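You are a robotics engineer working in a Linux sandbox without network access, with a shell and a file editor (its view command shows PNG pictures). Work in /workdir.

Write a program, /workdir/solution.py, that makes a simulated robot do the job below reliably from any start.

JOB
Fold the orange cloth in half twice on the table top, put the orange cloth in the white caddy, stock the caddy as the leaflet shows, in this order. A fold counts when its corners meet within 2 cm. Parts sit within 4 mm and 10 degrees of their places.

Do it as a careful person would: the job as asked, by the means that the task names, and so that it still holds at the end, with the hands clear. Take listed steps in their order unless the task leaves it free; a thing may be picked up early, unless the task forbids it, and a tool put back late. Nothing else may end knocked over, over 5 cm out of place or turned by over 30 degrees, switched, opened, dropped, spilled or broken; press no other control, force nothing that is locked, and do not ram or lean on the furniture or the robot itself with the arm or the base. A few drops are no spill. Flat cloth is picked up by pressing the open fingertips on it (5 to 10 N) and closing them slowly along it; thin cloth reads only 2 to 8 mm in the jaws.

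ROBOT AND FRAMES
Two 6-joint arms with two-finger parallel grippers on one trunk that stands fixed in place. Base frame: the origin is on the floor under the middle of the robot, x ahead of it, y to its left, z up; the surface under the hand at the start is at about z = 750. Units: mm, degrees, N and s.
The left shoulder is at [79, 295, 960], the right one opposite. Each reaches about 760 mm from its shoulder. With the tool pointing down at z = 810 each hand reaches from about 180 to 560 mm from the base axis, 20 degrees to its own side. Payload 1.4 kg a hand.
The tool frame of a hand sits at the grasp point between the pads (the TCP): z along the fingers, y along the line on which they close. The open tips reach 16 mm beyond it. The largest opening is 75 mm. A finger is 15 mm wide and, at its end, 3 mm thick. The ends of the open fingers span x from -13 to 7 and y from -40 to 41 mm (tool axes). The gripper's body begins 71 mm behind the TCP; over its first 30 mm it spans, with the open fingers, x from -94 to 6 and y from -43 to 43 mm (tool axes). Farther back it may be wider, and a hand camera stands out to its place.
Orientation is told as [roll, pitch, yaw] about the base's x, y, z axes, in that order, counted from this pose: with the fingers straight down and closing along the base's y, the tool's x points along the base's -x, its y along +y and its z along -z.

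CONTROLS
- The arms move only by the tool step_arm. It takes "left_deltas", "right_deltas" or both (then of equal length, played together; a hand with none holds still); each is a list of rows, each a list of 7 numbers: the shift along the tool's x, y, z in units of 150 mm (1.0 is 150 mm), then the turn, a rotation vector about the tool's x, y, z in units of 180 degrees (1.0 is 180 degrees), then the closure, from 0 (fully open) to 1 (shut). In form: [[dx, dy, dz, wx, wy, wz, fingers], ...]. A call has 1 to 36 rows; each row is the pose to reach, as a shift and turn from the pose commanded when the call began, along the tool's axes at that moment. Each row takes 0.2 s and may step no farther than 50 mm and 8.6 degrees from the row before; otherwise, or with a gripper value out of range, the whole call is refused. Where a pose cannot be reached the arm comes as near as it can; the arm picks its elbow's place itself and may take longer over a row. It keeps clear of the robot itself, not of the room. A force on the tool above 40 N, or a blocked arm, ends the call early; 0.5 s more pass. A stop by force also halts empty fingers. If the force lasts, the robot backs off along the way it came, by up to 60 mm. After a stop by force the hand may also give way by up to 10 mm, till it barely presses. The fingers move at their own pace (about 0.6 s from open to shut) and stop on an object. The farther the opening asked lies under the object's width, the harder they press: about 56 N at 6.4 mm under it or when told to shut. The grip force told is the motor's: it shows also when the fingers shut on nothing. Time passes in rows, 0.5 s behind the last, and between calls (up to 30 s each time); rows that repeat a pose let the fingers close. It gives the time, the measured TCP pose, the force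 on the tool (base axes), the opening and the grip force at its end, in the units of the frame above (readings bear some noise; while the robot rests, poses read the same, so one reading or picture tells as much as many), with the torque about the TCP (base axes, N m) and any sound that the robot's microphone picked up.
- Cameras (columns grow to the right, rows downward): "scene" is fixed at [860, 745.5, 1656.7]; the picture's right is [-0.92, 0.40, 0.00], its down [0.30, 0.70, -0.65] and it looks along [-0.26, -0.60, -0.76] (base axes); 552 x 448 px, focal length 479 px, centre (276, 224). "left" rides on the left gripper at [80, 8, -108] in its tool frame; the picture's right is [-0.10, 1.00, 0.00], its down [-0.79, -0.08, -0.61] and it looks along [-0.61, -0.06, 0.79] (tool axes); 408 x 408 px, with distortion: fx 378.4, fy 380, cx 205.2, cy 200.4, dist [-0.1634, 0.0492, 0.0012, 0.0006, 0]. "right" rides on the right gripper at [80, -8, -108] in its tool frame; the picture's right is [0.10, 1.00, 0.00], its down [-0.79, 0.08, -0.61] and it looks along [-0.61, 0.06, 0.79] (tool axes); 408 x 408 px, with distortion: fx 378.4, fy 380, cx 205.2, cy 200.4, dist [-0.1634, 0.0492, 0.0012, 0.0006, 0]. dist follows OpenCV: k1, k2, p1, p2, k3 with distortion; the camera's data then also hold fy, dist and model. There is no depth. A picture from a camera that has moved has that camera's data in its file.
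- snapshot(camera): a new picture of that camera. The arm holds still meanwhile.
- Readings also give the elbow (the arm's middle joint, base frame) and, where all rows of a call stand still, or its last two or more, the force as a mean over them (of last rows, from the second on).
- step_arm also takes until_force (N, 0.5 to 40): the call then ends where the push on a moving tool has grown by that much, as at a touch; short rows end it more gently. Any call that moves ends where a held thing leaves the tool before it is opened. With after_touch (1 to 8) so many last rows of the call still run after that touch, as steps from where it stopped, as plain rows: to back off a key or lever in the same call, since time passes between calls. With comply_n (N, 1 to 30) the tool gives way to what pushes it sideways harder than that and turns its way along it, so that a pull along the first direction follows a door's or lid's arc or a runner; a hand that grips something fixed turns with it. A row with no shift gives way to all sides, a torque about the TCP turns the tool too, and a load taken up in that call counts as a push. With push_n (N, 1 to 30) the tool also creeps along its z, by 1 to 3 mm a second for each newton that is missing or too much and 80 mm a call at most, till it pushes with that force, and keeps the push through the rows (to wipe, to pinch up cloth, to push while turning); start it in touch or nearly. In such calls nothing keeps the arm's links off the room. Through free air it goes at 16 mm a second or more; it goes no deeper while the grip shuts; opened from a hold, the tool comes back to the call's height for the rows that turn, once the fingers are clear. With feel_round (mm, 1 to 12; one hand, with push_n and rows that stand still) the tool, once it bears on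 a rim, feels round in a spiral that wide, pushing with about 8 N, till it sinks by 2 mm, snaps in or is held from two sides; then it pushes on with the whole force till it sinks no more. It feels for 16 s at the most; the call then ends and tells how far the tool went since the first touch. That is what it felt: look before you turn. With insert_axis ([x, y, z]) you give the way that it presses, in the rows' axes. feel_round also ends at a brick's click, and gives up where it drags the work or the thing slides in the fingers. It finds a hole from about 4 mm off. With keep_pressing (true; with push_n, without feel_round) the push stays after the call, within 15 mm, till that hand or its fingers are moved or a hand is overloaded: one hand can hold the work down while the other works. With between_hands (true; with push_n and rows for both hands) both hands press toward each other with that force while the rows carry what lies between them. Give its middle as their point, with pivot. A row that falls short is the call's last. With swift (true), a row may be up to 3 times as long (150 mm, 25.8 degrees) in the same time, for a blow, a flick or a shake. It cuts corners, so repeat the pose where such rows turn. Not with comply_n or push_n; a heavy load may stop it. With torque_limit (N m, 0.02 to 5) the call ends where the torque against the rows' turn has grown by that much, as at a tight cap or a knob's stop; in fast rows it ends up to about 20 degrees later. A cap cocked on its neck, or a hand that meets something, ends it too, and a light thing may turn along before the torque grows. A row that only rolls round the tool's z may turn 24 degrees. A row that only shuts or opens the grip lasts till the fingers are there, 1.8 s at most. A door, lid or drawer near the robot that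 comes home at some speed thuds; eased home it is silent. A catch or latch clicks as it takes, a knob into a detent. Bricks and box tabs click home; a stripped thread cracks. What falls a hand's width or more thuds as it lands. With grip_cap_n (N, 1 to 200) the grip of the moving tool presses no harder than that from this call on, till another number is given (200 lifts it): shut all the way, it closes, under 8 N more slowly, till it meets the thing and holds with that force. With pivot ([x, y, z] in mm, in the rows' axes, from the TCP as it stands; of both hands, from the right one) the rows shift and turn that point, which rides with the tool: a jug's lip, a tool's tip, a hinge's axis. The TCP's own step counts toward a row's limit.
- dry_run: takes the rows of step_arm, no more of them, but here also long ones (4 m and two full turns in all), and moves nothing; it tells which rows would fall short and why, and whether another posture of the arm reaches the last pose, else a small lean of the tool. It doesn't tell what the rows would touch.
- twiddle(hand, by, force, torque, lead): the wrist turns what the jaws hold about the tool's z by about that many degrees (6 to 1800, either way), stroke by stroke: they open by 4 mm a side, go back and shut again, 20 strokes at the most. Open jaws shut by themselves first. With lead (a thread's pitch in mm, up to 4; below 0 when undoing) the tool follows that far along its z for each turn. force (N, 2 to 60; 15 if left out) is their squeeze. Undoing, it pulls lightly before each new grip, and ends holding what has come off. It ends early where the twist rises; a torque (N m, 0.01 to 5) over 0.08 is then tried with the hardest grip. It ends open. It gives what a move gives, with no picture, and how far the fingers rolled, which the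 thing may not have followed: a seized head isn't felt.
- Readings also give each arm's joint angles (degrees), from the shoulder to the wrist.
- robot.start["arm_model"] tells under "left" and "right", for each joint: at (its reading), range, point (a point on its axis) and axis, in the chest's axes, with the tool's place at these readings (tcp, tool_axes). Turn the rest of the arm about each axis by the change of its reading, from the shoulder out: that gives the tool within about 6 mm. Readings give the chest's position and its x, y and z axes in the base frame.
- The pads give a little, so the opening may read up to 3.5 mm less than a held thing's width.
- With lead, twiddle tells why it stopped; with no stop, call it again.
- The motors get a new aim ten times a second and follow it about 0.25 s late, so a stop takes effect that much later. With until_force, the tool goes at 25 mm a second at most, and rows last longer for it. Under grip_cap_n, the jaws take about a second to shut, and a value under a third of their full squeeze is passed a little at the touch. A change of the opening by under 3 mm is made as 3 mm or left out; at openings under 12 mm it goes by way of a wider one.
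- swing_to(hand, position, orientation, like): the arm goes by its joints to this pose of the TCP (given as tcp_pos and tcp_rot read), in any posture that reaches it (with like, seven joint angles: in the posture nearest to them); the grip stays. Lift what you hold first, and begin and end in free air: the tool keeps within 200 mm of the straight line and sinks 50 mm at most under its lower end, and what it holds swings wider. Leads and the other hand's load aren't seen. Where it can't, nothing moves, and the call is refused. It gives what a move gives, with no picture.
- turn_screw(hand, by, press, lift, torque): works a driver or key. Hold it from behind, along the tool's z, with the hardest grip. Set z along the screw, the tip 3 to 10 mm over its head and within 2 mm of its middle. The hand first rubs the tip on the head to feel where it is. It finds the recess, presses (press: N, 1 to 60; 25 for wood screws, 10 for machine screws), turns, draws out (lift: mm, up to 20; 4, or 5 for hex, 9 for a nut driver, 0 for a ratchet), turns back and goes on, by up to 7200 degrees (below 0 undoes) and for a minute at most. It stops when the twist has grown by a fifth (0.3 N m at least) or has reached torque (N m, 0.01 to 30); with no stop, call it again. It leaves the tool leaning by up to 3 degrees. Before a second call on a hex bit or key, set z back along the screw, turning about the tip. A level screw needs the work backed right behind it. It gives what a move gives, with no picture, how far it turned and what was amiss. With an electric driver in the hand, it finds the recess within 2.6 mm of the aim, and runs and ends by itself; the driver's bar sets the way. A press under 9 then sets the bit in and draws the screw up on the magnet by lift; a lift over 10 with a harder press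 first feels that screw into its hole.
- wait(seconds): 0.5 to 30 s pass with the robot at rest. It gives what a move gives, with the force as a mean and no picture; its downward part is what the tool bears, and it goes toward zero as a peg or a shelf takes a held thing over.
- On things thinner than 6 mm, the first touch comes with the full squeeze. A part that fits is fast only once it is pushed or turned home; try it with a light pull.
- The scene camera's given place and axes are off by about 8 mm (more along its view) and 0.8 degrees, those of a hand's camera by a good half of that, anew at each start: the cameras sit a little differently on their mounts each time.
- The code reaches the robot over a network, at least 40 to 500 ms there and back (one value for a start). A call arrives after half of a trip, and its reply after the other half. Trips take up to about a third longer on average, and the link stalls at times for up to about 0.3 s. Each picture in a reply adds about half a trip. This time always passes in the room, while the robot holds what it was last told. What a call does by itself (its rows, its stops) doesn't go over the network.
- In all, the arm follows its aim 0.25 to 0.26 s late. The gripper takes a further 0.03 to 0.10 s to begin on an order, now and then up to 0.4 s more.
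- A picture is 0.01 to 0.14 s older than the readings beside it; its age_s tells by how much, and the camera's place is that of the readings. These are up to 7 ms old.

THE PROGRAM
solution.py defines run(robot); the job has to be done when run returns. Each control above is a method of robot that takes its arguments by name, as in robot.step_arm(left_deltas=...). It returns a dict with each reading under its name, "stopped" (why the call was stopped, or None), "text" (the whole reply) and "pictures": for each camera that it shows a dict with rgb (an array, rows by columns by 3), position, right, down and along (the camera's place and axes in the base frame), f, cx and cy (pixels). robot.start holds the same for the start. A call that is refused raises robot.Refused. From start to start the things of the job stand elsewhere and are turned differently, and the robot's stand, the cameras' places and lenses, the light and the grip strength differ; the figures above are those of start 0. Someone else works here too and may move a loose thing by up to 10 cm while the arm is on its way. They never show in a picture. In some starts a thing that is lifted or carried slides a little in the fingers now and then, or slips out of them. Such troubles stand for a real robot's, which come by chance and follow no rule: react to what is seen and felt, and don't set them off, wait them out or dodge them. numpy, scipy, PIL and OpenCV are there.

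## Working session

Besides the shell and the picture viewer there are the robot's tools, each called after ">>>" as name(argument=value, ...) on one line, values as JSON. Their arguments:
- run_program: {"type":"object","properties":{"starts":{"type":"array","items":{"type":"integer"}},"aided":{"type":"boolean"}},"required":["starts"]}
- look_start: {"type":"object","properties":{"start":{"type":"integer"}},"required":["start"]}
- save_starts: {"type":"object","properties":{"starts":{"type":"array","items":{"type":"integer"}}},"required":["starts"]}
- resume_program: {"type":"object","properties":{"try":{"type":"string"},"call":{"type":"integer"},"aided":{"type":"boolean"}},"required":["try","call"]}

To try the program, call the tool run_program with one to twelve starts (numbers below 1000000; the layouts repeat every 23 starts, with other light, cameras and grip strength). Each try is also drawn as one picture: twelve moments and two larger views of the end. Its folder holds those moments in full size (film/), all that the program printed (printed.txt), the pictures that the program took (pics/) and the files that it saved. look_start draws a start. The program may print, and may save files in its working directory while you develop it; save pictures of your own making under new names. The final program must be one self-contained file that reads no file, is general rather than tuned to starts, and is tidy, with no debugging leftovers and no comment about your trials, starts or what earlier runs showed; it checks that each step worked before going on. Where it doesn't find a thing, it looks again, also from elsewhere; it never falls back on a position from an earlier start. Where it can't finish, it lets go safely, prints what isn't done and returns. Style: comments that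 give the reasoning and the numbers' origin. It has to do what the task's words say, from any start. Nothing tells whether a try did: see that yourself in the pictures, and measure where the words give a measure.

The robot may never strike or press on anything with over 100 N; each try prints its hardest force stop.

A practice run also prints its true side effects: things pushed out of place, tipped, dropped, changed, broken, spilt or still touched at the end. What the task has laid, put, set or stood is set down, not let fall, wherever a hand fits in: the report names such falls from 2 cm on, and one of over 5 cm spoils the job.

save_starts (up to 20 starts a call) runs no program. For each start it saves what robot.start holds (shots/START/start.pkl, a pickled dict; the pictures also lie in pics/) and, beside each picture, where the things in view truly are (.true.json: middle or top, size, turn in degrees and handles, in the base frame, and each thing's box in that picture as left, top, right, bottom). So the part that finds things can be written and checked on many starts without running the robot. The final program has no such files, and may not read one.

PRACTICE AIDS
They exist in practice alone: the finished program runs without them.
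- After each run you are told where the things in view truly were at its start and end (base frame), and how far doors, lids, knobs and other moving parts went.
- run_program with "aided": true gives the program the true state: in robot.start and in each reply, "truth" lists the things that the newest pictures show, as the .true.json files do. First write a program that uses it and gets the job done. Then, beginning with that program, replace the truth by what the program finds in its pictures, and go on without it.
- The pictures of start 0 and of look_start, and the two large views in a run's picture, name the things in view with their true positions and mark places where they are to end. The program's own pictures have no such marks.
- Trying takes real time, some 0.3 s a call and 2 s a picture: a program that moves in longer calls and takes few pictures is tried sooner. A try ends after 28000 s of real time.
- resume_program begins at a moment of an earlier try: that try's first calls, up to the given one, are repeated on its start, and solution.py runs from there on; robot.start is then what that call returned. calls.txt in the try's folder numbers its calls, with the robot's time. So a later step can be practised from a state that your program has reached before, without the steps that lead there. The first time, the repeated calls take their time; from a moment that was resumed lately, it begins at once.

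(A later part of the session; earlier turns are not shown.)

```bash
cd /workdir && wc -l src/*.py && cat mk.sh && cat src/70_cloth.py
```

```text
   172 src/10_geometry.py
   216 src/20_arm.py
   192 src/25_shape.py
   150 src/30_view.py
   132 src/40_caddy.py
   258 src/50_survey.py
   244 src/60_parts.py
   400 src/65_kit.py
   538 src/70_cloth.py
   236 src/80_stock.py
   103 src/90_run.py
  2641 total
#!/bin/bash
# mk.sh [exp/file.py] : tmp/sol.py = all modules + debug helpers (+ experiment); tmp/lib.py = modules alone
cat src/*.py > tmp/lib.py
cat src/*.py exp/dbg.py exp/hooks.py $@ exp/tail.py > tmp/sol.py


# ------------------------------------------------------------------ seeing the cloth

CLOTH, LAYER = 246.0, 6.0    # its side and its thickness
LEFT, RIGHT, NEAR, FAR = -1, 1, -1, 1


def cloth_rim(view, room, top):
    """The outline of a cloth that is `top` high: points (x, y) in the room's frame, and their outward normals."""
    mask = cv2.morphologyEx(orange(view) * view.clear, cv2.MORPH_OPEN, np.ones((3, 3)))
    mask = cv2.morphologyEx(mask, cv2.MORPH_CLOSE, np.ones((5, 5))).astype(np.uint8)
    contours = cv2.findContours(mask, cv2.RETR_EXTERNAL, cv2.CHAIN_APPROX_NONE)[0]
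    rim = [np.zeros((0, 4))]

    def outward(points):
        return unit(np.roll(points, -5, 0) - np.roll(points, 5, 0)) @ vec((0, 1), (-1, 0))

    for contour in contours:
        if cv2.contourArea(contour) > max(300, 0.2 * max(map(cv2.contourArea, contours))):
            spots = contour[:, 0] + 0.5 * outward(contour[:, 0].astype(float))
            # The camera sees the foot of an edge that faces it, and the top of one that faces away.
            foot, brink = [room.local(view.on_level(spots, TABLE_Z + z))[:, :2] for z in (2, top - 2)]
            normals = -outward(foot)
            facing = (normals * (room.local(view.pose[0])[:2] - foot)).sum(1) > 0
            rim.append(np.c_[np.where(facing[:, None], foot, brink), normals][view.shows(spots + 4 * outward(spots))])
    return np.hsplit(np.vstack(rim), 2)


def cloth_corner(rim, side, end=NEAR):
    """Where a side's edge and the near or far edge of an outline meet, or None."""
    points, normals = rim
    if len(points) < 30:
        return None
    tip = points[(points @ (side, end)).argmax()]
    lines = []
    for out in ((0, end), (side, 0)):
        on = points[(normals @ out > 0.8) & (abs(norm(points - tip) - 29) < 25)]
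        if len(on) < 10 or norm(np.ptp(on, axis=0)) < 14:
            return None
        lines.append(cv2.fitLine(on.astype(np.float32), cv2.DIST_HUBER, 0.7, 0.01, 0.001).reshape(2, 2))
    (a, on_a), (b, on_b) = lines
    if abs(a @ b) > 0.6:
        return None
    corner = on_a + a * np.linalg.solve(np.c_[a, -b], on_b - on_a)[0]
    return corner.astype(float) if norm(corner - tip) < 20 else None


def along_rim(rim, corner, distance, reach):
    """The point on the line of an outline's near edge at `distance` to the right of a corner, or None. The
    line is fitted to what lies within `reach` of that corner."""
    offsets = rim[0][rim[1][:, 1] < -0.8] - corner
    offsets = offsets[(abs(offsets[:, 1]) < 0.35 * abs(offsets[:, 0]) + 3) & (norm(offsets) < reach)]
    if len(offsets) < 20 or np.ptp(offsets[:, 0]) < 40:
        return None
    way = cv2.fitLine(offsets.astype(np.float32), cv2.DIST_HUBER, 0.7, 0.01, 0.001)[:2, 0]
    return corner + distance * way * np.sign(way[0])


# ------------------------------------------------------------------ folding the cloth

# Pinched up from the flat, the cloth comes with a pleat of any depth, too uncertain for corners that are to
# meet. So it is slid a little over the table's edge and taken by its faces. A finger needs 13 mm of it;
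# from 20 mm on, it droops.
OVERHANG = 16.0
INSET = 22.0    # mm from a corner to the fingers that hold it
LEAST_GAP = {1: 1.8, 2: 4.15, 4: 7.4}    # squeezed, so many layers read more than this
PRESS = 4.0     # N on the cloth, to slide it
CLOTH_LEFT = CADDY_HALF + 17    # where its left edge is to be: beside the caddy, far from the parts


class Cloth:
    """Both folds bring the corners to the table's near edge, where a hand can take them again.
    A hand's `jaws` are (slant, lean, camera): see `axes`."""

    def __init__(self, kit):
        self.kit, self.survey, self.room = kit, kit.survey, kit.room
        self.hands = {LEFT: self.survey.arms["left"], RIGHT: self.survey.arms["right"]}
        self.layers = 1
        self.open_side = None    # where all four corners lie after the second fold
        self.corners = vec((CLOTH_LEFT, 0), (CLOTH_LEFT + CLOTH, 0))    # the near ones, left and right
        self.outline = None    # as last measured
        self.hooks = {}    # by arm: the held corner from the fingertips, as the cloth lay when it was taken
        self.turned_side = RIGHT    # the end that the second fold turns over
        self.thin_grips = 0    # how often the fingers have missed a layer at this step

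    @property
    def top(self):
        return self.layers * LAYER

    @property
    def overhang(self):
        """Of two layers the upper one lies a little farther in, and must overhang too."""
        return OVERHANG + 3 * (self.layers == 2) + 3 * min(self.thin_grips, 2)

    def corner(self, side):
        return self.corners[(side + 1) // 2]

    def grip_spot(self, side):
        """Where the near edge is taken. Four layers hang straight only if held near the middle."""
        return self.corner(side) + unit(self.corner(-side) - self.corner(side)) * (45 if self.layers == 4 else INSET)

    def tip(self, arm):
        return self.room.local(fingertips(arm))

    def past(self, view):
        """A view without the parts and the other hand."""
        other = self.room.other(self.survey.arms[view.side])
        return view.without(np.vstack([self.kit.balls(), body(other, other.pose, other.gap)]))

    def rim(self, view):
        return cloth_rim(self.past(view), self.room, self.top)

    def near_corners(self, rim):
        """By side, those that an outline shows. The second crease is a wide loop and makes no corner."""
        sides = (LEFT, RIGHT) if self.layers < 4 else (self.open_side,)
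        seen = {side: corner for side in sides if (corner := cloth_corner(rim, side)) is not None}
        if self.layers == 4 and seen:
            seen[-self.open_side] = along_rim(rim, seen[self.open_side], -self.open_side * CLOTH / 2, 80)
        return {side: corner for side, corner in seen.items() if corner is not None}

    def measure(self, depth=60):
        """Looks for the near corners and the outline up to `depth` mm in. It looks from before the edge,
        where the lowest layer, whose height is known, makes the outline."""
        width = CLOTH / (2 if self.layers == 4 else 1)
        aims, found, views = self.corners, {}, []
        for attempt in range(6):
            points = self.room.at(*(aims[:, None] + grid((-20, 20), (-10, depth))).reshape(-1, 2).T)
            arms = sorted(self.kit.arms, key=lambda arm: norm(points.mean(0) - TURRET[arm.side]))
            self.room.park(arms[1])
            views.append(self.survey.look(arms[0], points, 130 + 0.85 * width + 40 * attempt, earlier=views,
                                          slope=unit(self.room.frame[1] @ (0, 0.1 * self.layers, -1))))
            self.survey.see_edge(views[-1])
            rim = self.rim(views[-1])
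            found.update(self.near_corners(rim))
            if len(found) == 2 and abs(norm(found[RIGHT] - found[LEFT]) - width) < 25 + 10 * attempt:
                self.corners, self.outline = vec(found[LEFT], found[RIGHT]), rim[0]
                return
            # Look again where the cloth was seen, or farther along.
            aims = vec(*np.percentile(rim[0], (3, 97), axis=0)) if len(rim[0]) else aims + (150 * (-1) ** attempt, 50)
            aims[:, 1] = aims[:, 1].min()
        raise Trouble("the cloth's corners were not found")

    def has_moved(self, arm):
        """Whether a new picture misses the outline where it was."""
        view = self.past(self.survey.picture(arm))
        view.clear = cv2.erode(view.clear, np.ones((15, 15)), borderValue=0)
        old = self.outline[self.outline[:, 1] > 0]    # what overhangs may droop, and looks different from each side
        old = old[view.shows(view.project(self.room.at(*old.T)))][::3]
        new = np.vstack([self.rim(self.survey.update(view))[0], (0, 0)])
        return len(old) > 10 and np.median(norm(old[:, None] - new).min(1)) > 12 + self.top / 2

    def choose(self, options):
        """For one arm or both: of many ways, those that suit best together. An arm's ways are given as their
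        costs and their stages, each stage as (poses by way and moment, gap, weight). Returns the total cost
        and the ways' numbers by arm."""
        best, balls, costs = {}, [], []
        for arm, (cost, *stages) in options.items():
            for poses, _, weight in stages:
                rooms = joint_room(arm.joints(poses))
                cost = cost + weight * (np.maximum(20 - rooms, 0) ** 2 / 500 + np.maximum(6 - rooms, 0) ** 2).sum((1, 2))
            tried = np.argsort(cost)[:250]
            for poses, gap, weight in stages:
                cost[tried] += weight * self.room.strain(arm, chosen(poses, tried), gap, (self.room.other(arm).side,)).sum(1) / 3
            best[arm] = tried[np.argsort(cost[tried])[:25]]
            balls.append(np.hstack([body(arm, chosen(poses, best[arm]), gap)[..., len(FINGER_BALLS):, :] for poses, gap, _ in stages]))
            costs.append(cost[best[arm]])
        total = costs[0]
        if len(options) == 2:
            total = costs[0][:, None] + costs[1] + [(crowding(one, balls[1]) ** 2).sum((1, 2)) / 3 for one in balls[0]]
        return total.min(), {arm: best[arm][i] for arm, i in zip(best, np.unravel_index(total.argmin(), total.shape))}

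    def approach(self, poses, openings):
        if len(poses) == 1:
            self.room.park(self.room.other(next(iter(poses))))
        for number, arm in enumerate(sorted(poses, key=lambda arm: apart(arm.pose, poses[arm])[0])):
            self.room.travel(arm, poses[arm], opening=openings[arm], ask=number == 0)

    def drag(self, starts, ends):
        """Presses shut fingertips on the cloth at one or two places, and slides these to their ends."""
        turns = grid(range(-60, 61, 30), range(-10, 31, 10), range(-105, 106, 15))

        def option(arm, i):
            points = self.room.at(*vec(starts[i], starts[i], ends[i]).T, self.top + vec(35, -4, -4))
            axes = tool(arm.bearing(points[1]) + turns[:, 0], turns[:, 1], turns[:, 2])
            return (turns[:, 1] / 25) ** 2 + (turns[:, 0] / 100) ** 2, (placed(points, axes[:, None]), 0, 1)

        teams = [self.kit.arms] if len(starts) == 2 else [[arm] for arm in self.kit.arms]
        teams = [{arm: option(arm, i) for i, arm in enumerate(team)} for team in teams]
        (_, numbers), team = min(((self.choose(team), team) for team in teams), key=lambda pair: pair[0][0])
        hovers, presses = [{arm: chosen(team[arm][1][0], (numbers[arm], moment)) for arm in team} for moment in (0, 1)]
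        self.approach(hovers, dict.fromkeys(team, 0))
        if any(self.has_moved(arm) for arm in team):
            return
        glide({arm: [shifted(pose, 12 * Z), pose, arm.leaning(pose, FINGERTIPS, -PRESS * Z)]
               for arm, pose in presses.items()}, 45, free=False)
        shifts = {arm: self.room.at(*end) - self.room.at(*start) for arm, start, end in zip(team, starts, ends)}
        goals = {arm: fingertips(arm) + shift for arm, shift in shifts.items()}
        # The soft arm lags by 10 to 20 mm. It is led on bit by bit, as too much overhang cannot be undone.
        glide({arm: [arm.leaning(placed(goals[arm], presses[arm][1]), FINGERTIPS, PRESS * (0.2 * unit(shift) - Z))]
               for arm, shift in shifts.items()}, 45, free=False)
        inward = self.room.frame[1][:, 1]
        for _ in range(6):
            rests = {arm: at_height(goals[arm] - fingertips(arm), 0) for arm in team}
            if max(abs(rest @ inward) for rest in rests.values()) < 1.6:
                break
            glide({arm: [shifted(arm.pose, 0.7 * rest + np.clip(rest @ inward, -1.5, 1.5) * inward)]
                   for arm, rest in rests.items()}, 30, free=False, onward=True)
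        glide({arm: [arm.leaning(arm.pose, FINGERTIPS, -PRESS * Z)] for arm in team}, 60, free=False)
        glide({arm: [shifted(arm.pose, 10 * Z), shifted(arm.pose, 60 * Z)] for arm in team}, 70)

    def bring(self, sides):
        """Slides the cloth until it overhangs the edge at the sides that are to be taken."""
        taken = np.isin((LEFT, RIGHT), sides)
        for attempt in range(7):
            self.measure()
            along, width = unit(self.corners[1] - self.corners[0]), norm(self.corners[1] - self.corners[0])
            if self.layers == 4:    # one hand is all that fits
                shares, goals = vec(0.5), self.corners - (0, self.grip_spot(*sides)[1] + OVERHANG)
            else:
                shares, goals = vec(0.15, 0.85), np.c_[CLOTH_LEFT + vec(0, width), np.where(taken, -self.overhang, -4)]
            off, slacks = abs(goals - self.corners), np.where(taken, 3.5, 10)
            if (off[:, 1] < slacks + 0.5 * attempt).all() and off[:, 0].mean() < 10 + 5 * attempt:
                return
            starts, ends = [corners[0] + np.outer(shares, corners[1] - corners[0]) for corners in (self.corners, goals)]
            inward = np.maximum(16 - np.minimum(starts, ends)[:, 1:], 25)    # the fingers stay over the table
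            self.drag(starts + inward * (-along[1], along[0]), ends + inward * (0, 1))
        raise Trouble("the cloth could not be slid to the table's edge")

    def axes(self, jaws):
        """Tool axes with one finger above the other: they point into the table, `slant` degrees from the
        vertical, and `lean` to the right along their pads. The `camera` is on that side of them."""
        slant, lean, camera = np.moveaxis(np.asarray(jaws, float), -1, 0)
        return self.room.frame[1] @ about(X, slant) @ about(-Y, lean) @ about(Z, 90 + 90 * camera) @ FINGERS_DOWN

    def jaw_pose(self, points, gaps, jaws):
        """The poses that bring the lower fingertip to points in the room's frame."""
        axes = self.axes(jaws)
        anchors = FINGERTIPS + (np.asarray(jaws)[..., 2] * gaps / 2)[..., None] * Y
        return placed(carried(self.room.frame, points), axes, anchors)

    @property
    def headroom(self):
        """How high the upper finger stays: the creases are loops, and raise the layers near them."""
        return 1.25 * self.top + 7

    def scoop_way(self, side, slant):
        """Rows (x, y, z, gap) for the lower fingertip: from above, down past the overhang, in under it, up, and
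        only then to the table's edge. The upper one stays off the cloth to the last, or it would rake more in."""
        rise = np.sin(np.radians(slant))[..., None]
        low = -np.minimum(22, FULL_GAP * rise - self.headroom + 2)
        ys = np.r_[[-self.overhang - 15] * 3, -11, -9, -8, -2]
< truncated lines 270-316 >
...= 4 else {side} & set(seen):
                self.corner(one)[:] = seen[one]
            if (abs(self.grip_spot(side) - (before[0], -self.overhang)) > (25, 8)).any():
                return False
        stopped = (self.trace({arm: way[:3] for arm, way in ways().items()}, jaws, 80)
                   or self.trace({arm: way[2:] for arm, way in ways().items()}, jaws, 35))
        if not stopped:
            self.trace({arm: np.vstack([way[-1], way[-1] * (1, 1, 1, 0) + (0, 0, 2, 0)]) for arm, way in ways().items()},
                       jaws, 30, free=False)
            grip({arm: [0, 0] for arm in takes}, grip_cap_n=200)
        gaps = vec(*[arm.gap for arm in takes])
        thin = not stopped and gaps.min() < LEAST_GAP[self.layers] - 0.25 * self.thin_grips
        self.thin_grips += thin
        # More than half its thickness is a turned corner or the table.
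        if not stopped and not thin and gaps.max() < self.top / 2 + 2:
            for arm, (side, _) in takes.items():
                self.hooks[arm] = vec(self.corner(side)[0], self.grip_spot(side)[1]) - self.tip(arm)[:2]
                arm.load = vec((*FINGERTIPS, 3))
            return True
        self.trace({arm: np.vstack([np.r_[self.tip(arm), arm.gap], way[-1:0:-1]]) for arm, way in ways().items()}, jaws, 50)
        return False

    def lead(self, wishes, speed):
        """Takes the holding hands' fingertips through (point, axes) by arm, leaning them where they must."""
        like, ways = {arm: arm.pose for arm in self.hooks}, {arm: [] for arm in self.hooks}
        last = {arm: (fingertips(arm), arm.pose[1]) for arm in self.hooks}
        for wish in wishes:
            wish = {arm: (self.room.at(*point), axes) for arm, (point, axes) in wish.items()}
            steps = int(max(apart(last[arm], wish[arm])[0] for arm in wish) / 45) + 1
            for step in range(1, steps + 1):
                like = self.room.contrive({arm: blend(last[arm], wish[arm], step / steps) for arm in wish}, 4, like)
                for arm, pose in like.items():
                    ways[arm].append(pose)
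            last = wish
        return glide(ways, speed)

    def carry(self, wishes, speed):
        stopped = self.lead(wishes, speed) and self.lead(wishes[-1:], speed / 2)
        if stopped or min(arm.gap for arm in self.hooks) < 1:
            raise Trouble(f"the cloth could not be carried: {stopped or 'it slipped out'}")

    def after_trouble(self):
        """Lays down near the edge what the hands still hold."""
        arms = list(self.hooks)
        if arms:
            self.lead([{arm: ((max(self.tip(arm)[0], CLOTH_LEFT), 0, self.top + 12), arm.pose[1]) for arm in arms}], 60)
            grip({arm: [40] * 2 for arm in arms})
            self.unhook()
            glide({arm: [backed(arm.pose, 45), shifted(backed(arm.pose, 45), 30 * Z)] for arm in arms}, 60)

    def unhook(self):
        for arm in self.hooks:
            arm.load = NO_LOAD
        self.hooks = {}

    def rim_below(self, arm, camera):
        """The outline of what lies under a hand that holds the cloth, which hides all beyond its lower finger."""
        view = self.survey.picture(arm)
        self.survey.see_edge(view, 8, 1)
        a, b = view.project(carried(arm.pose, vec((0, 16 * camera, 200), (0, 16 * camera, -20))))
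        beside = (np.dstack(np.meshgrid(*map(np.arange, view.size))) - a) @ vec(b[1] - a[1], a[0] - b[0]) * camera > 0
        view.clear = view.clear * beside
        return self.rim(view)

    def let_go(self, jaws):
        """Draws the lower fingers out from under the laid edge; wide open, the upper ones stay off it."""
        rows = vec((0, 0, 0, 0), (0, -4, 2, 20), (0, -16, 3, 48), (0, -38, 5, 48), (0, -52, 50, 48))
        ways = {arm: np.r_[self.tip(arm), arm.gap] + rows for arm in self.hooks}
        self.unhook()
        self.trace(ways, jaws, 45, free=False)

    def above(self, takes, corners, middle, inward, up, slant=None):
        """A wish for `carry`: the held corners that far toward the middle, inward and up from the lying ones.
        `takes` gives by arm the side of its lying corner and its jaws."""
        return {arm: (np.r_[corners[side] + (-side * (abs(self.hooks[arm][0]) + middle), inward - self.hooks[arm][1]), self.top + up],
                      self.axes((slant or jaws[0], *jaws[1:]))) for arm, (side, jaws) in takes.items()}

    def seek(self, takes, expected, looks):
        """The lying corners by side, as far as they are seen from the `looks` above their expected places."""
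        seen = {}
        for look in looks:
            self.carry([self.above(takes, expected | seen, *look)], 70)
            rims = {side: self.rim_below(arm, jaws[2]) for arm, (side, jaws) in takes.items()}
            for side, rim in rims.items():
                corner = cloth_corner(rim, side)
                if corner is not None and norm(corner - expected[side]) < 55:
                    seen[side] = corner
            if len(seen) == 1 < len(takes):    # the other one lies along the edge
                (side, corner), = seen.items()
                corner = along_rim([*map(np.vstack, zip(*rims.values()))], corner, -side * (CLOTH - 5), CLOTH)
                seen.update({} if corner is None else {-side: corner})
            if len(seen) == len(takes):
                break
        return seen

    def lay(self, takes, corners, way):
        """Brings the held corners down on the lying ones and lets go."""
        self.carry([self.above(takes, corners, *row) for row in way], 45)
        self.carry([self.above(takes, corners, *way[-1])], 45)    # the soft arm may have stayed short
        self.let_go({arm: jaws for arm, (_, jaws) in takes.items()})
        self.layers, self.thin_grips = 2 * self.layers, 0
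        for side, place in corners.items():
            self.corner(side)[:] = place

    def first_fold(self):
        """The far corners are out of the hands' reach. So the cloth is lifted by its near ones and trailed
        onto the table, its far corners ending at the edge; then the held ones are brought back onto them."""
        # Rows (y, z, slant). Hung clear of the table, the cloth comes up over the edge taut and straight.
        way = vec((-12, 45, 27), (-45, 235, 27), (-45, 110, 27), (30, 100, 27), (100, 100, 27), (178, 110, 27),
                  (120, 95, 27), (60, 68, 20), (22, 15, 27))
        # The right end is laid nearer to the robot, where a hand has more freedom; but a part may be in its way.
        self.turned_side = LEFT if 1.5 * self.rolling(LEFT)[0] + 3 < self.rolling(RIGHT)[0] else RIGHT
        for _ in range(4):
            self.bring((LEFT, RIGHT))
            options, choices = {}, {}
            for side, arm in self.hands.items():
                jaws, costs, scoop = self.scooping(side)
                points = np.c_[np.full(len(way), self.grip_spot(side)[0]), way[:, :2]]
                choices[arm], options[arm] = jaws, (costs, *scoop, self.carrying(points[2:], way[2:, 2], jaws))
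            numbers = self.choose(options)[1]
            if self.scoop({arm: (side, choices[arm][numbers[arm]]) for side, arm in self.hands.items()}):
                break
        else:
            raise Trouble("the cloth's corners could not be taken")
        takes = {arm: (side, np.r_[27, choices[arm][numbers[arm], 1:]]) for side, arm in self.hands.items()}
        xs = {side: self.tip(arm)[0] - side for side, arm in self.hands.items()}
        higher, expected = dict.fromkeys(xs, 0), {side: vec(self.corner(side)[0], 0) for side in xs}

        def trail(rows, speed):
            self.carry([{arm: ((xs[side], y, z + higher[side] * (y > 150)), self.axes(jaws))
                         for arm, (side, jaws) in takes.items()} for y, z, _ in rows], speed)

        trail(way[:1], 60)
        trail(way[1:3], 110)
        trail(way[3:7], 85)
        for again in (True, True, False):
            seen = self.seek(takes, expected, [(0, 42, 62, 9), (0, 18, 50, 9), (0, 68, 70, 9)])
            # A corner that still overhangs droops, and looks nearer to the edge than it is: it is drawn farther in.
            ys = {side: seen[side][1] if side in seen else -20 for side in xs}
            if min(ys.values()) > -8 or not again:
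                break
            higher = {side: higher[side] + np.clip(1.2 * (10 - ys[side]), 0, 35) for side in xs}
            trail(way[[6, 5, 6]], 85)
        # Let go, the upper layer falls some 9 mm outward. Turning an end over will shift its two layers by 13 mm
        # inward and by 8 mm along; about half of that is laid in now the other way.
        aims = {side: corner + (4 * self.turned_side, 6 * (side == self.turned_side)) for side, corner in (expected | seen).items()}
        self.lay(takes, aims, [(0, 12, 22), (0, 9, 6)])
        if not self.corners_meet():
            self.layers = 1    # hung by the corners that stick out, it will be flat again
            raise Trouble("the first fold's corners do not meet")

    def corners_meet(self):
        """Layers that are 2 cm apart make the outline about as much larger than the folded cloth. It is seen a
        few mm too large in any case, and too small where a hand hides it."""
        self.measure(140)
        sides = np.sort(cv2.minAreaRect(self.outline.astype(np.float32))[1])
        return (sides < (CLOTH / 2 + 17, CLOTH * 2 / self.layers + 17 + 12 * (self.layers == 2))).all()

    def turning(self, side, jaws, slants):
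        """The fingertips' points, and the axes for these jaws and laying slants, that turn this side's end over.
        The hand turns with the cloth and only bends it; a twist would swing the lying half round."""
        shares = np.arange(1, 7) / 8
        start, end = np.r_[self.grip_spot(side) + (0, OVERHANG), 8], np.r_[self.grip_spot(-side) + (0, OVERHANG), 40]
        # The fingers go round the crease, a little within the length of the end that they hold.
        points = start + np.outer(0.5 - 0.5 * np.cos(np.pi * shares), end - start) + np.outer(np.sin(np.pi * shares), 75 * Z)
        points[:, 1] += (0, 0, 5, 15, 25, 35)
        rolled = self.room.frame[1] @ about(Y, -side * 180 * shares) @ self.room.frame[1].T
        bent = jaws[..., None, :] + (180 - slants - jaws[..., 0])[..., None, None] * shares[:, None] * X
        return points, rolled @ self.axes(bent)

    def rolling(self, side):
        """Plans to turn the end at this side over onto the other. Returns the cost, the arm, the jaws that take
        the end and those that lay it. The steeper these are, the less flat the end comes to lie."""
        jaws, costs, scoop = self.scooping(side, (-side,))    # the camera passes under the hand
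        number, slants = grid(range(len(jaws)), range(30, 71, 10)).astype(int).T
        skew = heading(self.corners[1] - self.corners[0])
        laying = np.c_[slants, -jaws[number, 1] - 2 * skew, -jaws[number, 2]]
        costs = costs[number] + ((70 - slants) / 20) ** 2
        points = np.r_[self.grip_spot(-side), self.top] + vec((0, 18, 8), (0, -20, 8), (0, 52, 50))
        over, axes = self.turning(side, jaws[number], slants)
        stages = (*[(chosen(poses, number), *rest) for poses, *rest in scoop], (placed(self.room.at(*over.T), axes), 8, 0.3),
                  self.carrying(points, np.c_[slants, slants, 0 * slants + 25], laying))
        cost, numbers = min((self.choose({arm: (costs, *stages)}) for arm in self.kit.arms), key=lambda pair: pair[0])
        (arm, best), = numbers.items()
        return cost, arm, jaws[number[best]], laying[best]

    def second_fold(self):
        """One hand takes an end by its two corners and turns it over onto the other end."""
        side = self.turned_side
        for _ in range(4):
            self.bring((side,))
            _, arm, jaws, laying = self.rolling(side)
            if self.scoop({arm: (side, jaws)}):
                break
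        else:
            raise Trouble("the folded cloth's end could not be taken")
        self.carry([{arm: wish} for wish in zip(*self.turning(side, jaws, laying[0]))], 75)
        # The end's far corner hangs down and sticks where it first touches. So the end is carried 38 mm too far
        # inward, and trailed back into place.
        takes, expected = {arm: (-side, laying)}, {-side: self.corner(-side) - (8 * side, 0)}
        seen = self.seek(takes, expected, [(10, 38, 50, 25), (10, 42, 55, 10), (25, 30, 55, 15)])
        self.lay(takes, expected | seen, [(4, 22, 27, (laying[0] + 25) / 2), (2, -2 - max(45 - laying[0], 0) / 3, 8)])
        self.corner(side)[:] = self.corner(-side) + (side * CLOTH / 2, 0)
        self.open_side = -side

    def put_in(self):
        """Takes the folded cloth by its near edge and lays it in the caddy's tray."""
        side = self.open_side
        # It is laid 10 mm short of the block, which leaves the finger room to come out; in the tray's
        # middle if a hand reaches that. Rows (x, y, z, slant) from there: it is trailed back into place.
        places = self.room.local(carried(self.survey.caddy, grid(vec(0, 20, 40) + 16 * side, [BLOCK_FRONT - 118], [TRAY_FLOOR + 12])))
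        way = vec((0, 45, 122, 45), (0, 45, 80, 45), (0, 28, 38, 45), (0, 0, 0, 45), (0, -42, 2, 45))
        for _ in range(4):
            self.bring((side,))
            jaws, costs, scoop = self.scooping(side)
            number, place = grid(range(len(jaws)), range(len(places))).astype(int).T
            stages = (*[(chosen(poses, number), *rest) for poses, *rest in scoop],
                      self.carrying(places[place, None] + way[2:, :3], way[2:, 3], jaws[number]))
            (arm, best), = min((self.choose({arm: (costs[number] + 0.3 * place, *stages)}) for arm in self.kit.arms),
                               key=lambda pair: pair[0])[1].items()
            jaws, place = jaws[number[best]], places[place[best]]
            if self.scoop({arm: (side, jaws)}):
                break
        else:
            raise Trouble("the folded cloth could not be taken")
        x, laying = self.tip(arm)[0], np.r_[way[-1, 3], jaws[1:]]
        self.carry([{arm: (point, self.axes(jaws))} for point in ((x, 0, 35), (x, 10, 135))], 70)
        for rows, speed in ((way[:1], 110), (way[1:-1], 55)):
            self.carry([{arm: (place + row[:3], self.axes(laying))} for row in rows], speed)
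        self.let_go({arm: laying})

    def is_in(self):
        """Whether the cloth's outline lies within the tray. From now on the hands keep clear of it there."""
        view = self.survey.look(self.hands[LEFT], self.survey.caddy_corners(), 320)
        self.survey.see_caddy(view, 30)
        rim = self.room.at(*self.rim(view)[0].T, TRAY_RIM)
        self.room.things["cloth"] = np.c_[rim, np.full(len(rim), 6)][::12]
        x, y, _ = ((rim - self.survey.caddy[0]) @ self.survey.caddy[1]).T
        inside = (abs(x) < CADDY_HALF + 8) & (y > TRAY_BACK - 8) & (y < BLOCK_FRONT + 12)
        return inside.sum() > max(100, 0.9 * len(rim))
```

```bash
cd /workdir && cat src/25_shape.py
```

```text
# ------------------------------------------------------------------ keeping clear

# The hand as balls (x, y, z, radius) in tool axes, after pictures of it. For a finger, y counts
# outward from its pad.
FINGER_BALLS = np.array([(x, out, z, r) for z, out, r, xs in (
    (13, 1.5, 3, (-2, 4)), (0, 2, 4, (-13, -4, 4)), (-15, 3, 5, (-22, -9, 4)), (-32, 5, 7, (-32, -14, 4)),
    (-50, 9, 10, (-55, -35, -15, 3)), (-61, 12, 12, (-92, -72, -50, -25, 0))) for x in xs], float)
BODY_BALLS = np.array([*[(x, y, -78, 16) for x in (-80, -44, -8) for y in (-30, 0, 30)],
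                       *[(-44, 0, z, 31) for z in (-105, -135, -165, -185)], (-82, 0, -100, 25),
                       *[(x, 0, -108, 8) for x in (0, 20, 40, 60)], (80, 0, -108, 24)], float)
# Behind the wrist, as far as dry_run keeps the other arm off: its motor, its link, the forearm and the elbow.
# Rows give the way back along upper arm, forearm and link, the way across the link, and the radius.
ARM_BALLS = np.array([(0, 0, 0, 70, 34), (0, 0, 0.6 * WRIST_LINK, 0, 48),
                      *[(0, s, WRIST_LINK, 0, 40 if s < 250 else 75) for s in range(0, 260, 50)]])
TIP_BALLS = 10    # so many of the first balls are the fingers' ends
FINGERTIPS = vec(2, 0, 16)
SIGHT = unit(vec(-0.42, 0, 0.91))    # tool axes: the middle of what the camera sees past the open fingers
# Where a hand waits: drawn back to its own side, out of the other's way and of the scene camera's view.
PARKED = {"left": (vec(230, 470, 1000), tool(20, 20)), "right": (vec(230, -470, 1000), tool(-20, 20))}


def body(arm, pose, gap):
    """The hand, its load and the forearm as balls in the base frame."""
    finger = FINGER_BALLS + vec(0, gap / 2, 0, 0)
    hand = np.vstack([np.stack([finger, finger * vec(1, -1, 1, 1)], 1).reshape(-1, 4), BODY_BALLS, arm.load])
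    q = inverse(arm.side, pose)
    ways = np.concatenate([links(q), links(q + vec(0, 0, 0, 90, 0, 0))[..., 2:, :]], -2)
    forearm = (pose[0] + pose[1] @ WRIST_IN_TOOL)[..., None, :] - ARM_BALLS[:, :4] @ ways
    centres = np.concatenate([pose[0][..., None, :] + hand[:, :3] @ pose[1].swapaxes(-1, -2), forearm], -2)
    radii = np.broadcast_to(np.r_[hand[:, 3], ARM_BALLS[:, 4]], centres.shape[:-1])
    return np.concatenate([centres, radii[..., None]], -1)


def clearance(balls, others):
    """For each ball, the air between it and the nearest of the others."""
    a, b = balls[..., :3], others[..., :3]
    squares = (a * a).sum(-1)[..., None] + (b * b).sum(-1)[..., None, :] - 2 * a @ b.swapaxes(-1, -2)
    return (np.sqrt(np.maximum(squares, 0)) - others[..., None, :, 3]).min(-1) - balls[..., 3]


def box(pose, xs, ys, zs):
    """A box over these ranges in a pose's frame, as its middle's pose and its half sizes."""
    low, high = np.array([xs, ys, zs], float).T
    return (carried(pose, (low + high) / 2), pose[1]), (high - low) / 2


def off_box(balls, pose, half):
    beyond = abs((balls[..., :3] - pose[0]) @ pose[1]) - half
    return norm(np.maximum(beyond, 0)) + np.minimum(beyond.max(-1), 0) - balls[..., 3]


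def placed(point, axes, anchor=FINGERTIPS):
    """The pose with these axes that brings `anchor` (tool axes) to `point`."""
    place = point - (axes @ anchor[..., None])[..., 0]
    return place, np.broadcast_to(axes, (*place.shape, 3))


def fingertips(arm):
    return carried(arm.pose, FINGERTIPS)


class Room:
    """What the hands keep clear of, by name: boxes, and things made of balls. Its frame has its origin
    on the table's near edge, x along that edge to the right and y into the table."""

    def __init__(self, arms):
        self.arms, self.frame = arms, None
        self.berth = 0    # mm that are kept from the things over and above the margins
        base = np.zeros(3), np.eye(3)
        # The robot's beam and turrets reach as far as dry_run lets a hand come. Until the table has
        # been searched, the hands stay above bottle height.
        self.boxes = {"beam": [box(base, (-100, 173), (-440, 440), (755, 858))],
                      "unknown": [box(base, (0, 2000), (-2000, 2000), (0, TABLE_Z + 125))]}
        self.things = {"turrets": np.array([(*place[:2], z, 75) for place in TURRET.values() for z in (880, 940)])}

    def at(self, x, y, z=0.0):
        return carried(self.frame, np.stack(np.broadcast_arrays(x, y, z), -1))

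    def local(self, points):
        return (points - self.frame[0]) @ self.frame[1]

    def other(self, arm):
        return next(other for other in self.arms.values() if other is not arm)

    def air(self, balls, but=()):
        """For each ball of a hand, the air around it. The fingers' ends may touch the table."""
        gaps = [clearance(balls, np.vstack([thing for name, thing in self.things.items() if name not in but])) - self.berth]
        for name, boxes in self.boxes.items():
            for one in boxes if name not in but else ():
                gaps.append(off_box(balls, *one))
                if name == "table":
                    gaps[-1] += 4    # its height is well known
                    gaps[-1][..., :TIP_BALLS] = 100
        return np.min(gaps, 0)

    def misfits(self, arm, pose, gap, but=(), margin=10):
        """By how much a pose comes too near to the joints' limits and to all that is not named in `but`."""
        balls, other = body(arm, pose, gap), self.other(arm)
        out = [6 - joint_room(arm.joints(pose)), (margin - self.air(balls, but)) / 3]
        if other.side not in but:
            out.append(crowding(balls, body(other, other.pose, other.gap)))
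        return np.maximum(np.concatenate(out, -1), 0)

    def strain(self, *args, **options):
        return (self.misfits(*args, **options) ** 2).sum(-1)

    def contrive(self, wishes, gap, like):
        """Turns each hand as little as need be about its fingertips, so that it is within reach and clear;
        least readily about the line on which it closes, which would twist the cloth. A wish is (point, axes)
        by arm. Returns the poses by arm."""
        but = [arm.side for arm in wishes]

        def poses(x):
            return {arm: placed(point, axes @ turn(x[..., 3 * i:3 * i + 3]))
                    for i, (arm, (point, axes)) in enumerate(wishes.items())}

        def misses(x):
            tried = poses(x)
            out = [x / np.tile((40, 10, 20), len(wishes)), *[self.misfits(arm, pose, gap, but) for arm, pose in tried.items()]]
            if len(tried) == 2:
                out.append(crowding(*[body(arm, pose, gap) for arm, pose in tried.items()]))
            return np.concatenate(out, -1)

        def slope(step):
            tried = misses(start + step + 0.01 * np.eye(len(step) + 1, len(step), -1))
            return (tried[1:] - tried[0]).T / 0.01

        start = np.concatenate([turn_of(axes.T @ like[arm][1]) for arm, (_, axes) in wishes.items()])
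        fit = least_squares(lambda step: misses(start + step), 0 * start, slope, x_scale=10, ftol=1e-3, max_nfev=25)
        return poses(start + fit.x)

    def route(self, arm, goal, but=()):
        """The clearest of the ways that rise, go over by the joints and come down, and its strain."""
        start, gap = arm.pose, max(arm.gap, arm.opening)
        ends = self.strain(arm, stacked([start, goal]), gap, but, margin=18).max()    # no way avoids these

        def rise(pose, height, back, aside):
            way = Z - back * pose[1][:, 2] * vec(1, 1, 0) - back * toward(arm.bearing(pose[0]))
            way += aside * toward(heading(pose[0] - self.other(arm).pose[0]))
            q = arm.joints(shifted(pose, np.outer(np.linspace(0, height, int(height / 25) + 1), way)), 16)
            # Where the wrist would come near a limit, the hand leans instead.
            q[:, 3:] = np.clip(q, np.minimum(JOINT_LOW + 6, q[0]), np.maximum(JOINT_HIGH - 6, q[0]))[:, 3:]
            return list(zip(*flawed(arm.side, q, arm.flaws)))

        best = (np.inf, None, None)
        asides = (0,) if self.other(arm).side in but else (0, 0.9)
        weights = vec(1, 1, 900, 200) / 150
        for up, down, back, aside in sorted(grid(*[(0, 45, 95, 150, 210)] * 2, (0, 0.35), asides), key=weights.dot):
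            detour = weights @ (up, down, back, aside)
            if best[0] < detour + 0.3:
                break
            first, last = rise(start, up, back, aside), rise(goal, down, back, aside)[::-1]
            way = [*first[1:], *arm.arc(first[-1], last[0]), *last[1:]]
            strains = self.strain(arm, stacked(way), gap, but, margin=18)
            # Going straight up or down beside a thing is safe at any distance, crossing is not.
            strain = max(strains.max() - ends, 0) + strains[len(first) - 1:-len(last)].sum()
            best = min(best, (strain + detour, strain, way), key=lambda option: option[0])
        return best[2], best[1]

    def travel(self, arm, goal, but=(), opening=None, speed=230, ask=True):
        """Takes a hand through free air to a pose; an empty other hand that is in the way is parked."""
        other = self.other(arm)
        way, strain = self.route(arm, goal, (*but, other.side))
        if crowding(body(arm, stacked(way), arm.gap), body(other, other.pose, other.gap)).any():
            if ask and not len(other.load):
                self.park(other, ask=False)
            way, strain = self.route(arm, goal, but)
        if strain > 300:
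            raise Trouble(f"the {arm.side} hand has no clear way")
        stopped = arm.move(*way, speed=speed, opening=opening)
        if stopped == "out of reach":    # the robot finds the arms too near to each other
            self.step_aside(arm)
            stopped = arm.move(*self.route(arm, goal, but)[0], speed=speed)
        if stopped:
            raise Trouble(f"the {arm.side} hand was stopped on its way: {stopped}")

    def step_aside(self, arm):
        """Moves a hand by 60 mm to where it has the most room."""
        poses = placed(arm.pose[0] + 60 * unit(grid((-1, 0, 1), (-1, 0, 1), (0.3, 1))), arm.pose[1], np.zeros(3))
        arm.move(chosen(poses, self.strain(arm, poses, arm.gap, margin=25).argmin()), speed=100)

    def park(self, arm, ask=True):
        if apart(arm.pose, PARKED[arm.side])[0] > 40:
            self.travel(arm, PARKED[arm.side], ask=ask)


def crowding(balls, others):
    """By how much two arms are too near. The robot's own check refuses moves from about 15 mm on, and goes
    by the motors' readings."""
    return np.maximum(40 - clearance(balls, others), 0) / 3
```

```bash
cd /workdir && sed -n 260,325p src/70_cloth.py
```

```text
        jaws = jaws[FULL_GAP * np.sin(np.radians(jaws[:, 0])) > self.headroom + 10]
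        way = self.scoop_way(side, jaws[:, 0])[:, [0, 2, 3, 6]]
        costs = ((jaws[:, 0] - 38 - self.top / 2) / 15) ** 2 + (jaws[:, 1] / 40) ** 4
        return jaws, costs, [(self.jaw_pose(way[..., :3], way[..., 3], jaws[:, None]), 55, 1),
                             (self.jaw_pose(way[:, -1:, :3], 4, jaws[:, None]), 4, 1)]

    def carrying(self, points, slants, jaws):
        """The stage for `choose` in which shut jaws are at these points and slants. It weighs less, for
        `carry` can lean them."""
        jaws = np.stack(np.broadcast_arrays(slants, jaws[:, 1:2], jaws[:, 2:]), -1)
        return self.jaw_pose(points, 0, jaws), 8, 0.7

    def trace(self, ways, jaws, speed, free=True):
        """Takes each lower fingertip through its rows (x, y, z, gap), the fingers in step with the arm."""
        spans = np.max([np.maximum(norm(np.diff(way[:, :3], axis=0)), abs(np.diff(way[:, 3])) / 3) for way in ways.values()], 0)
        marks = np.r_[0, np.cumsum(np.ceil(spans / (0.2 * speed)))]
        where = np.r_[1:marks[-1] + 1, marks[-1]]
        paths, openings = {}, {}
        for arm, way in ways.items():
            rows = np.stack([np.interp(where, marks, column) for column in way.T], 1)
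            paths[arm] = list(zip(*self.jaw_pose(rows[:, :3], rows[:, 3], jaws[arm])))
            openings[arm] = np.interp(where - 1, marks, way[:, 3])    # the arm follows a row later than they do
        return drive(paths, free, openings=openings)

    def scoop(self, takes):
        """Takes the near edge by its faces; `takes` gives (side, jaws) by arm. Returns whether all are held."""
        jaws = {arm: one for arm, (_, one) in takes.items()}

        def ways():
            return {arm: self.scoop_way(side, one[0]) for arm, (side, one) in takes.items()}

        self.approach({arm: self.jaw_pose(way[0, :3], way[0, 3], jaws[arm]) for arm, way in ways().items()},
                      {arm: way[0, 3] for arm, way in ways().items()})
        for arm, (side, _) in takes.items():
            view, before = self.survey.picture(arm), self.grip_spot(side)
            self.survey.see_edge(view, 8, 1)
            seen = self.near_corners(self.rim(view))
            if side not in seen and self.has_moved(arm):
                return False
            for one in seen if self.layers == 4 else {side} & set(seen):
                self.corner(one)[:] = seen[one]
            if (abs(self.grip_spot(side) - (before[0], -self.overhang)) > (25, 8)).any():
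                return False
        stopped = (self.trace({arm: way[:3] for arm, way in ways().items()}, jaws, 80)
                   or self.trace({arm: way[2:] for arm, way in ways().items()}, jaws, 35))
        if not stopped:
            self.trace({arm: np.vstack([way[-1], way[-1] * (1, 1, 1, 0) + (0, 0, 2, 0)]) for arm, way in ways().items()},
                       jaws, 30, free=False)
            grip({arm: [0, 0] for arm in takes}, grip_cap_n=200)
        gaps = vec(*[arm.gap for arm in takes])
        thin = not stopped and gaps.min() < LEAST_GAP[self.layers] - 0.25 * self.thin_grips
        self.thin_grips += thin
        # More than half its thickness is a turned corner or the table.
        if not stopped and not thin and gaps.max() < self.top / 2 + 2:
            for arm, (side, _) in takes.items():
                self.hooks[arm] = vec(self.corner(side)[0], self.grip_spot(side)[1]) - self.tip(arm)[:2]
                arm.load = vec((*FINGERTIPS, 3))
            return True
        self.trace({arm: np.vstack([np.r_[self.tip(arm), arm.gap], way[-1:0:-1]]) for arm, way in ways().items()}, jaws, 50)
        return False

    def lead(self, wishes, speed):
        """Takes the holding hands' fingertips through (point, axes) by arm, leaning them where they must."""
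        like, ways = {arm: arm.pose for arm in self.hooks}, {arm: [] for arm in self.hooks}
        last = {arm: (fingertips(arm), arm.pose[1]) for arm in self.hooks}
        for wish in wishes:
```

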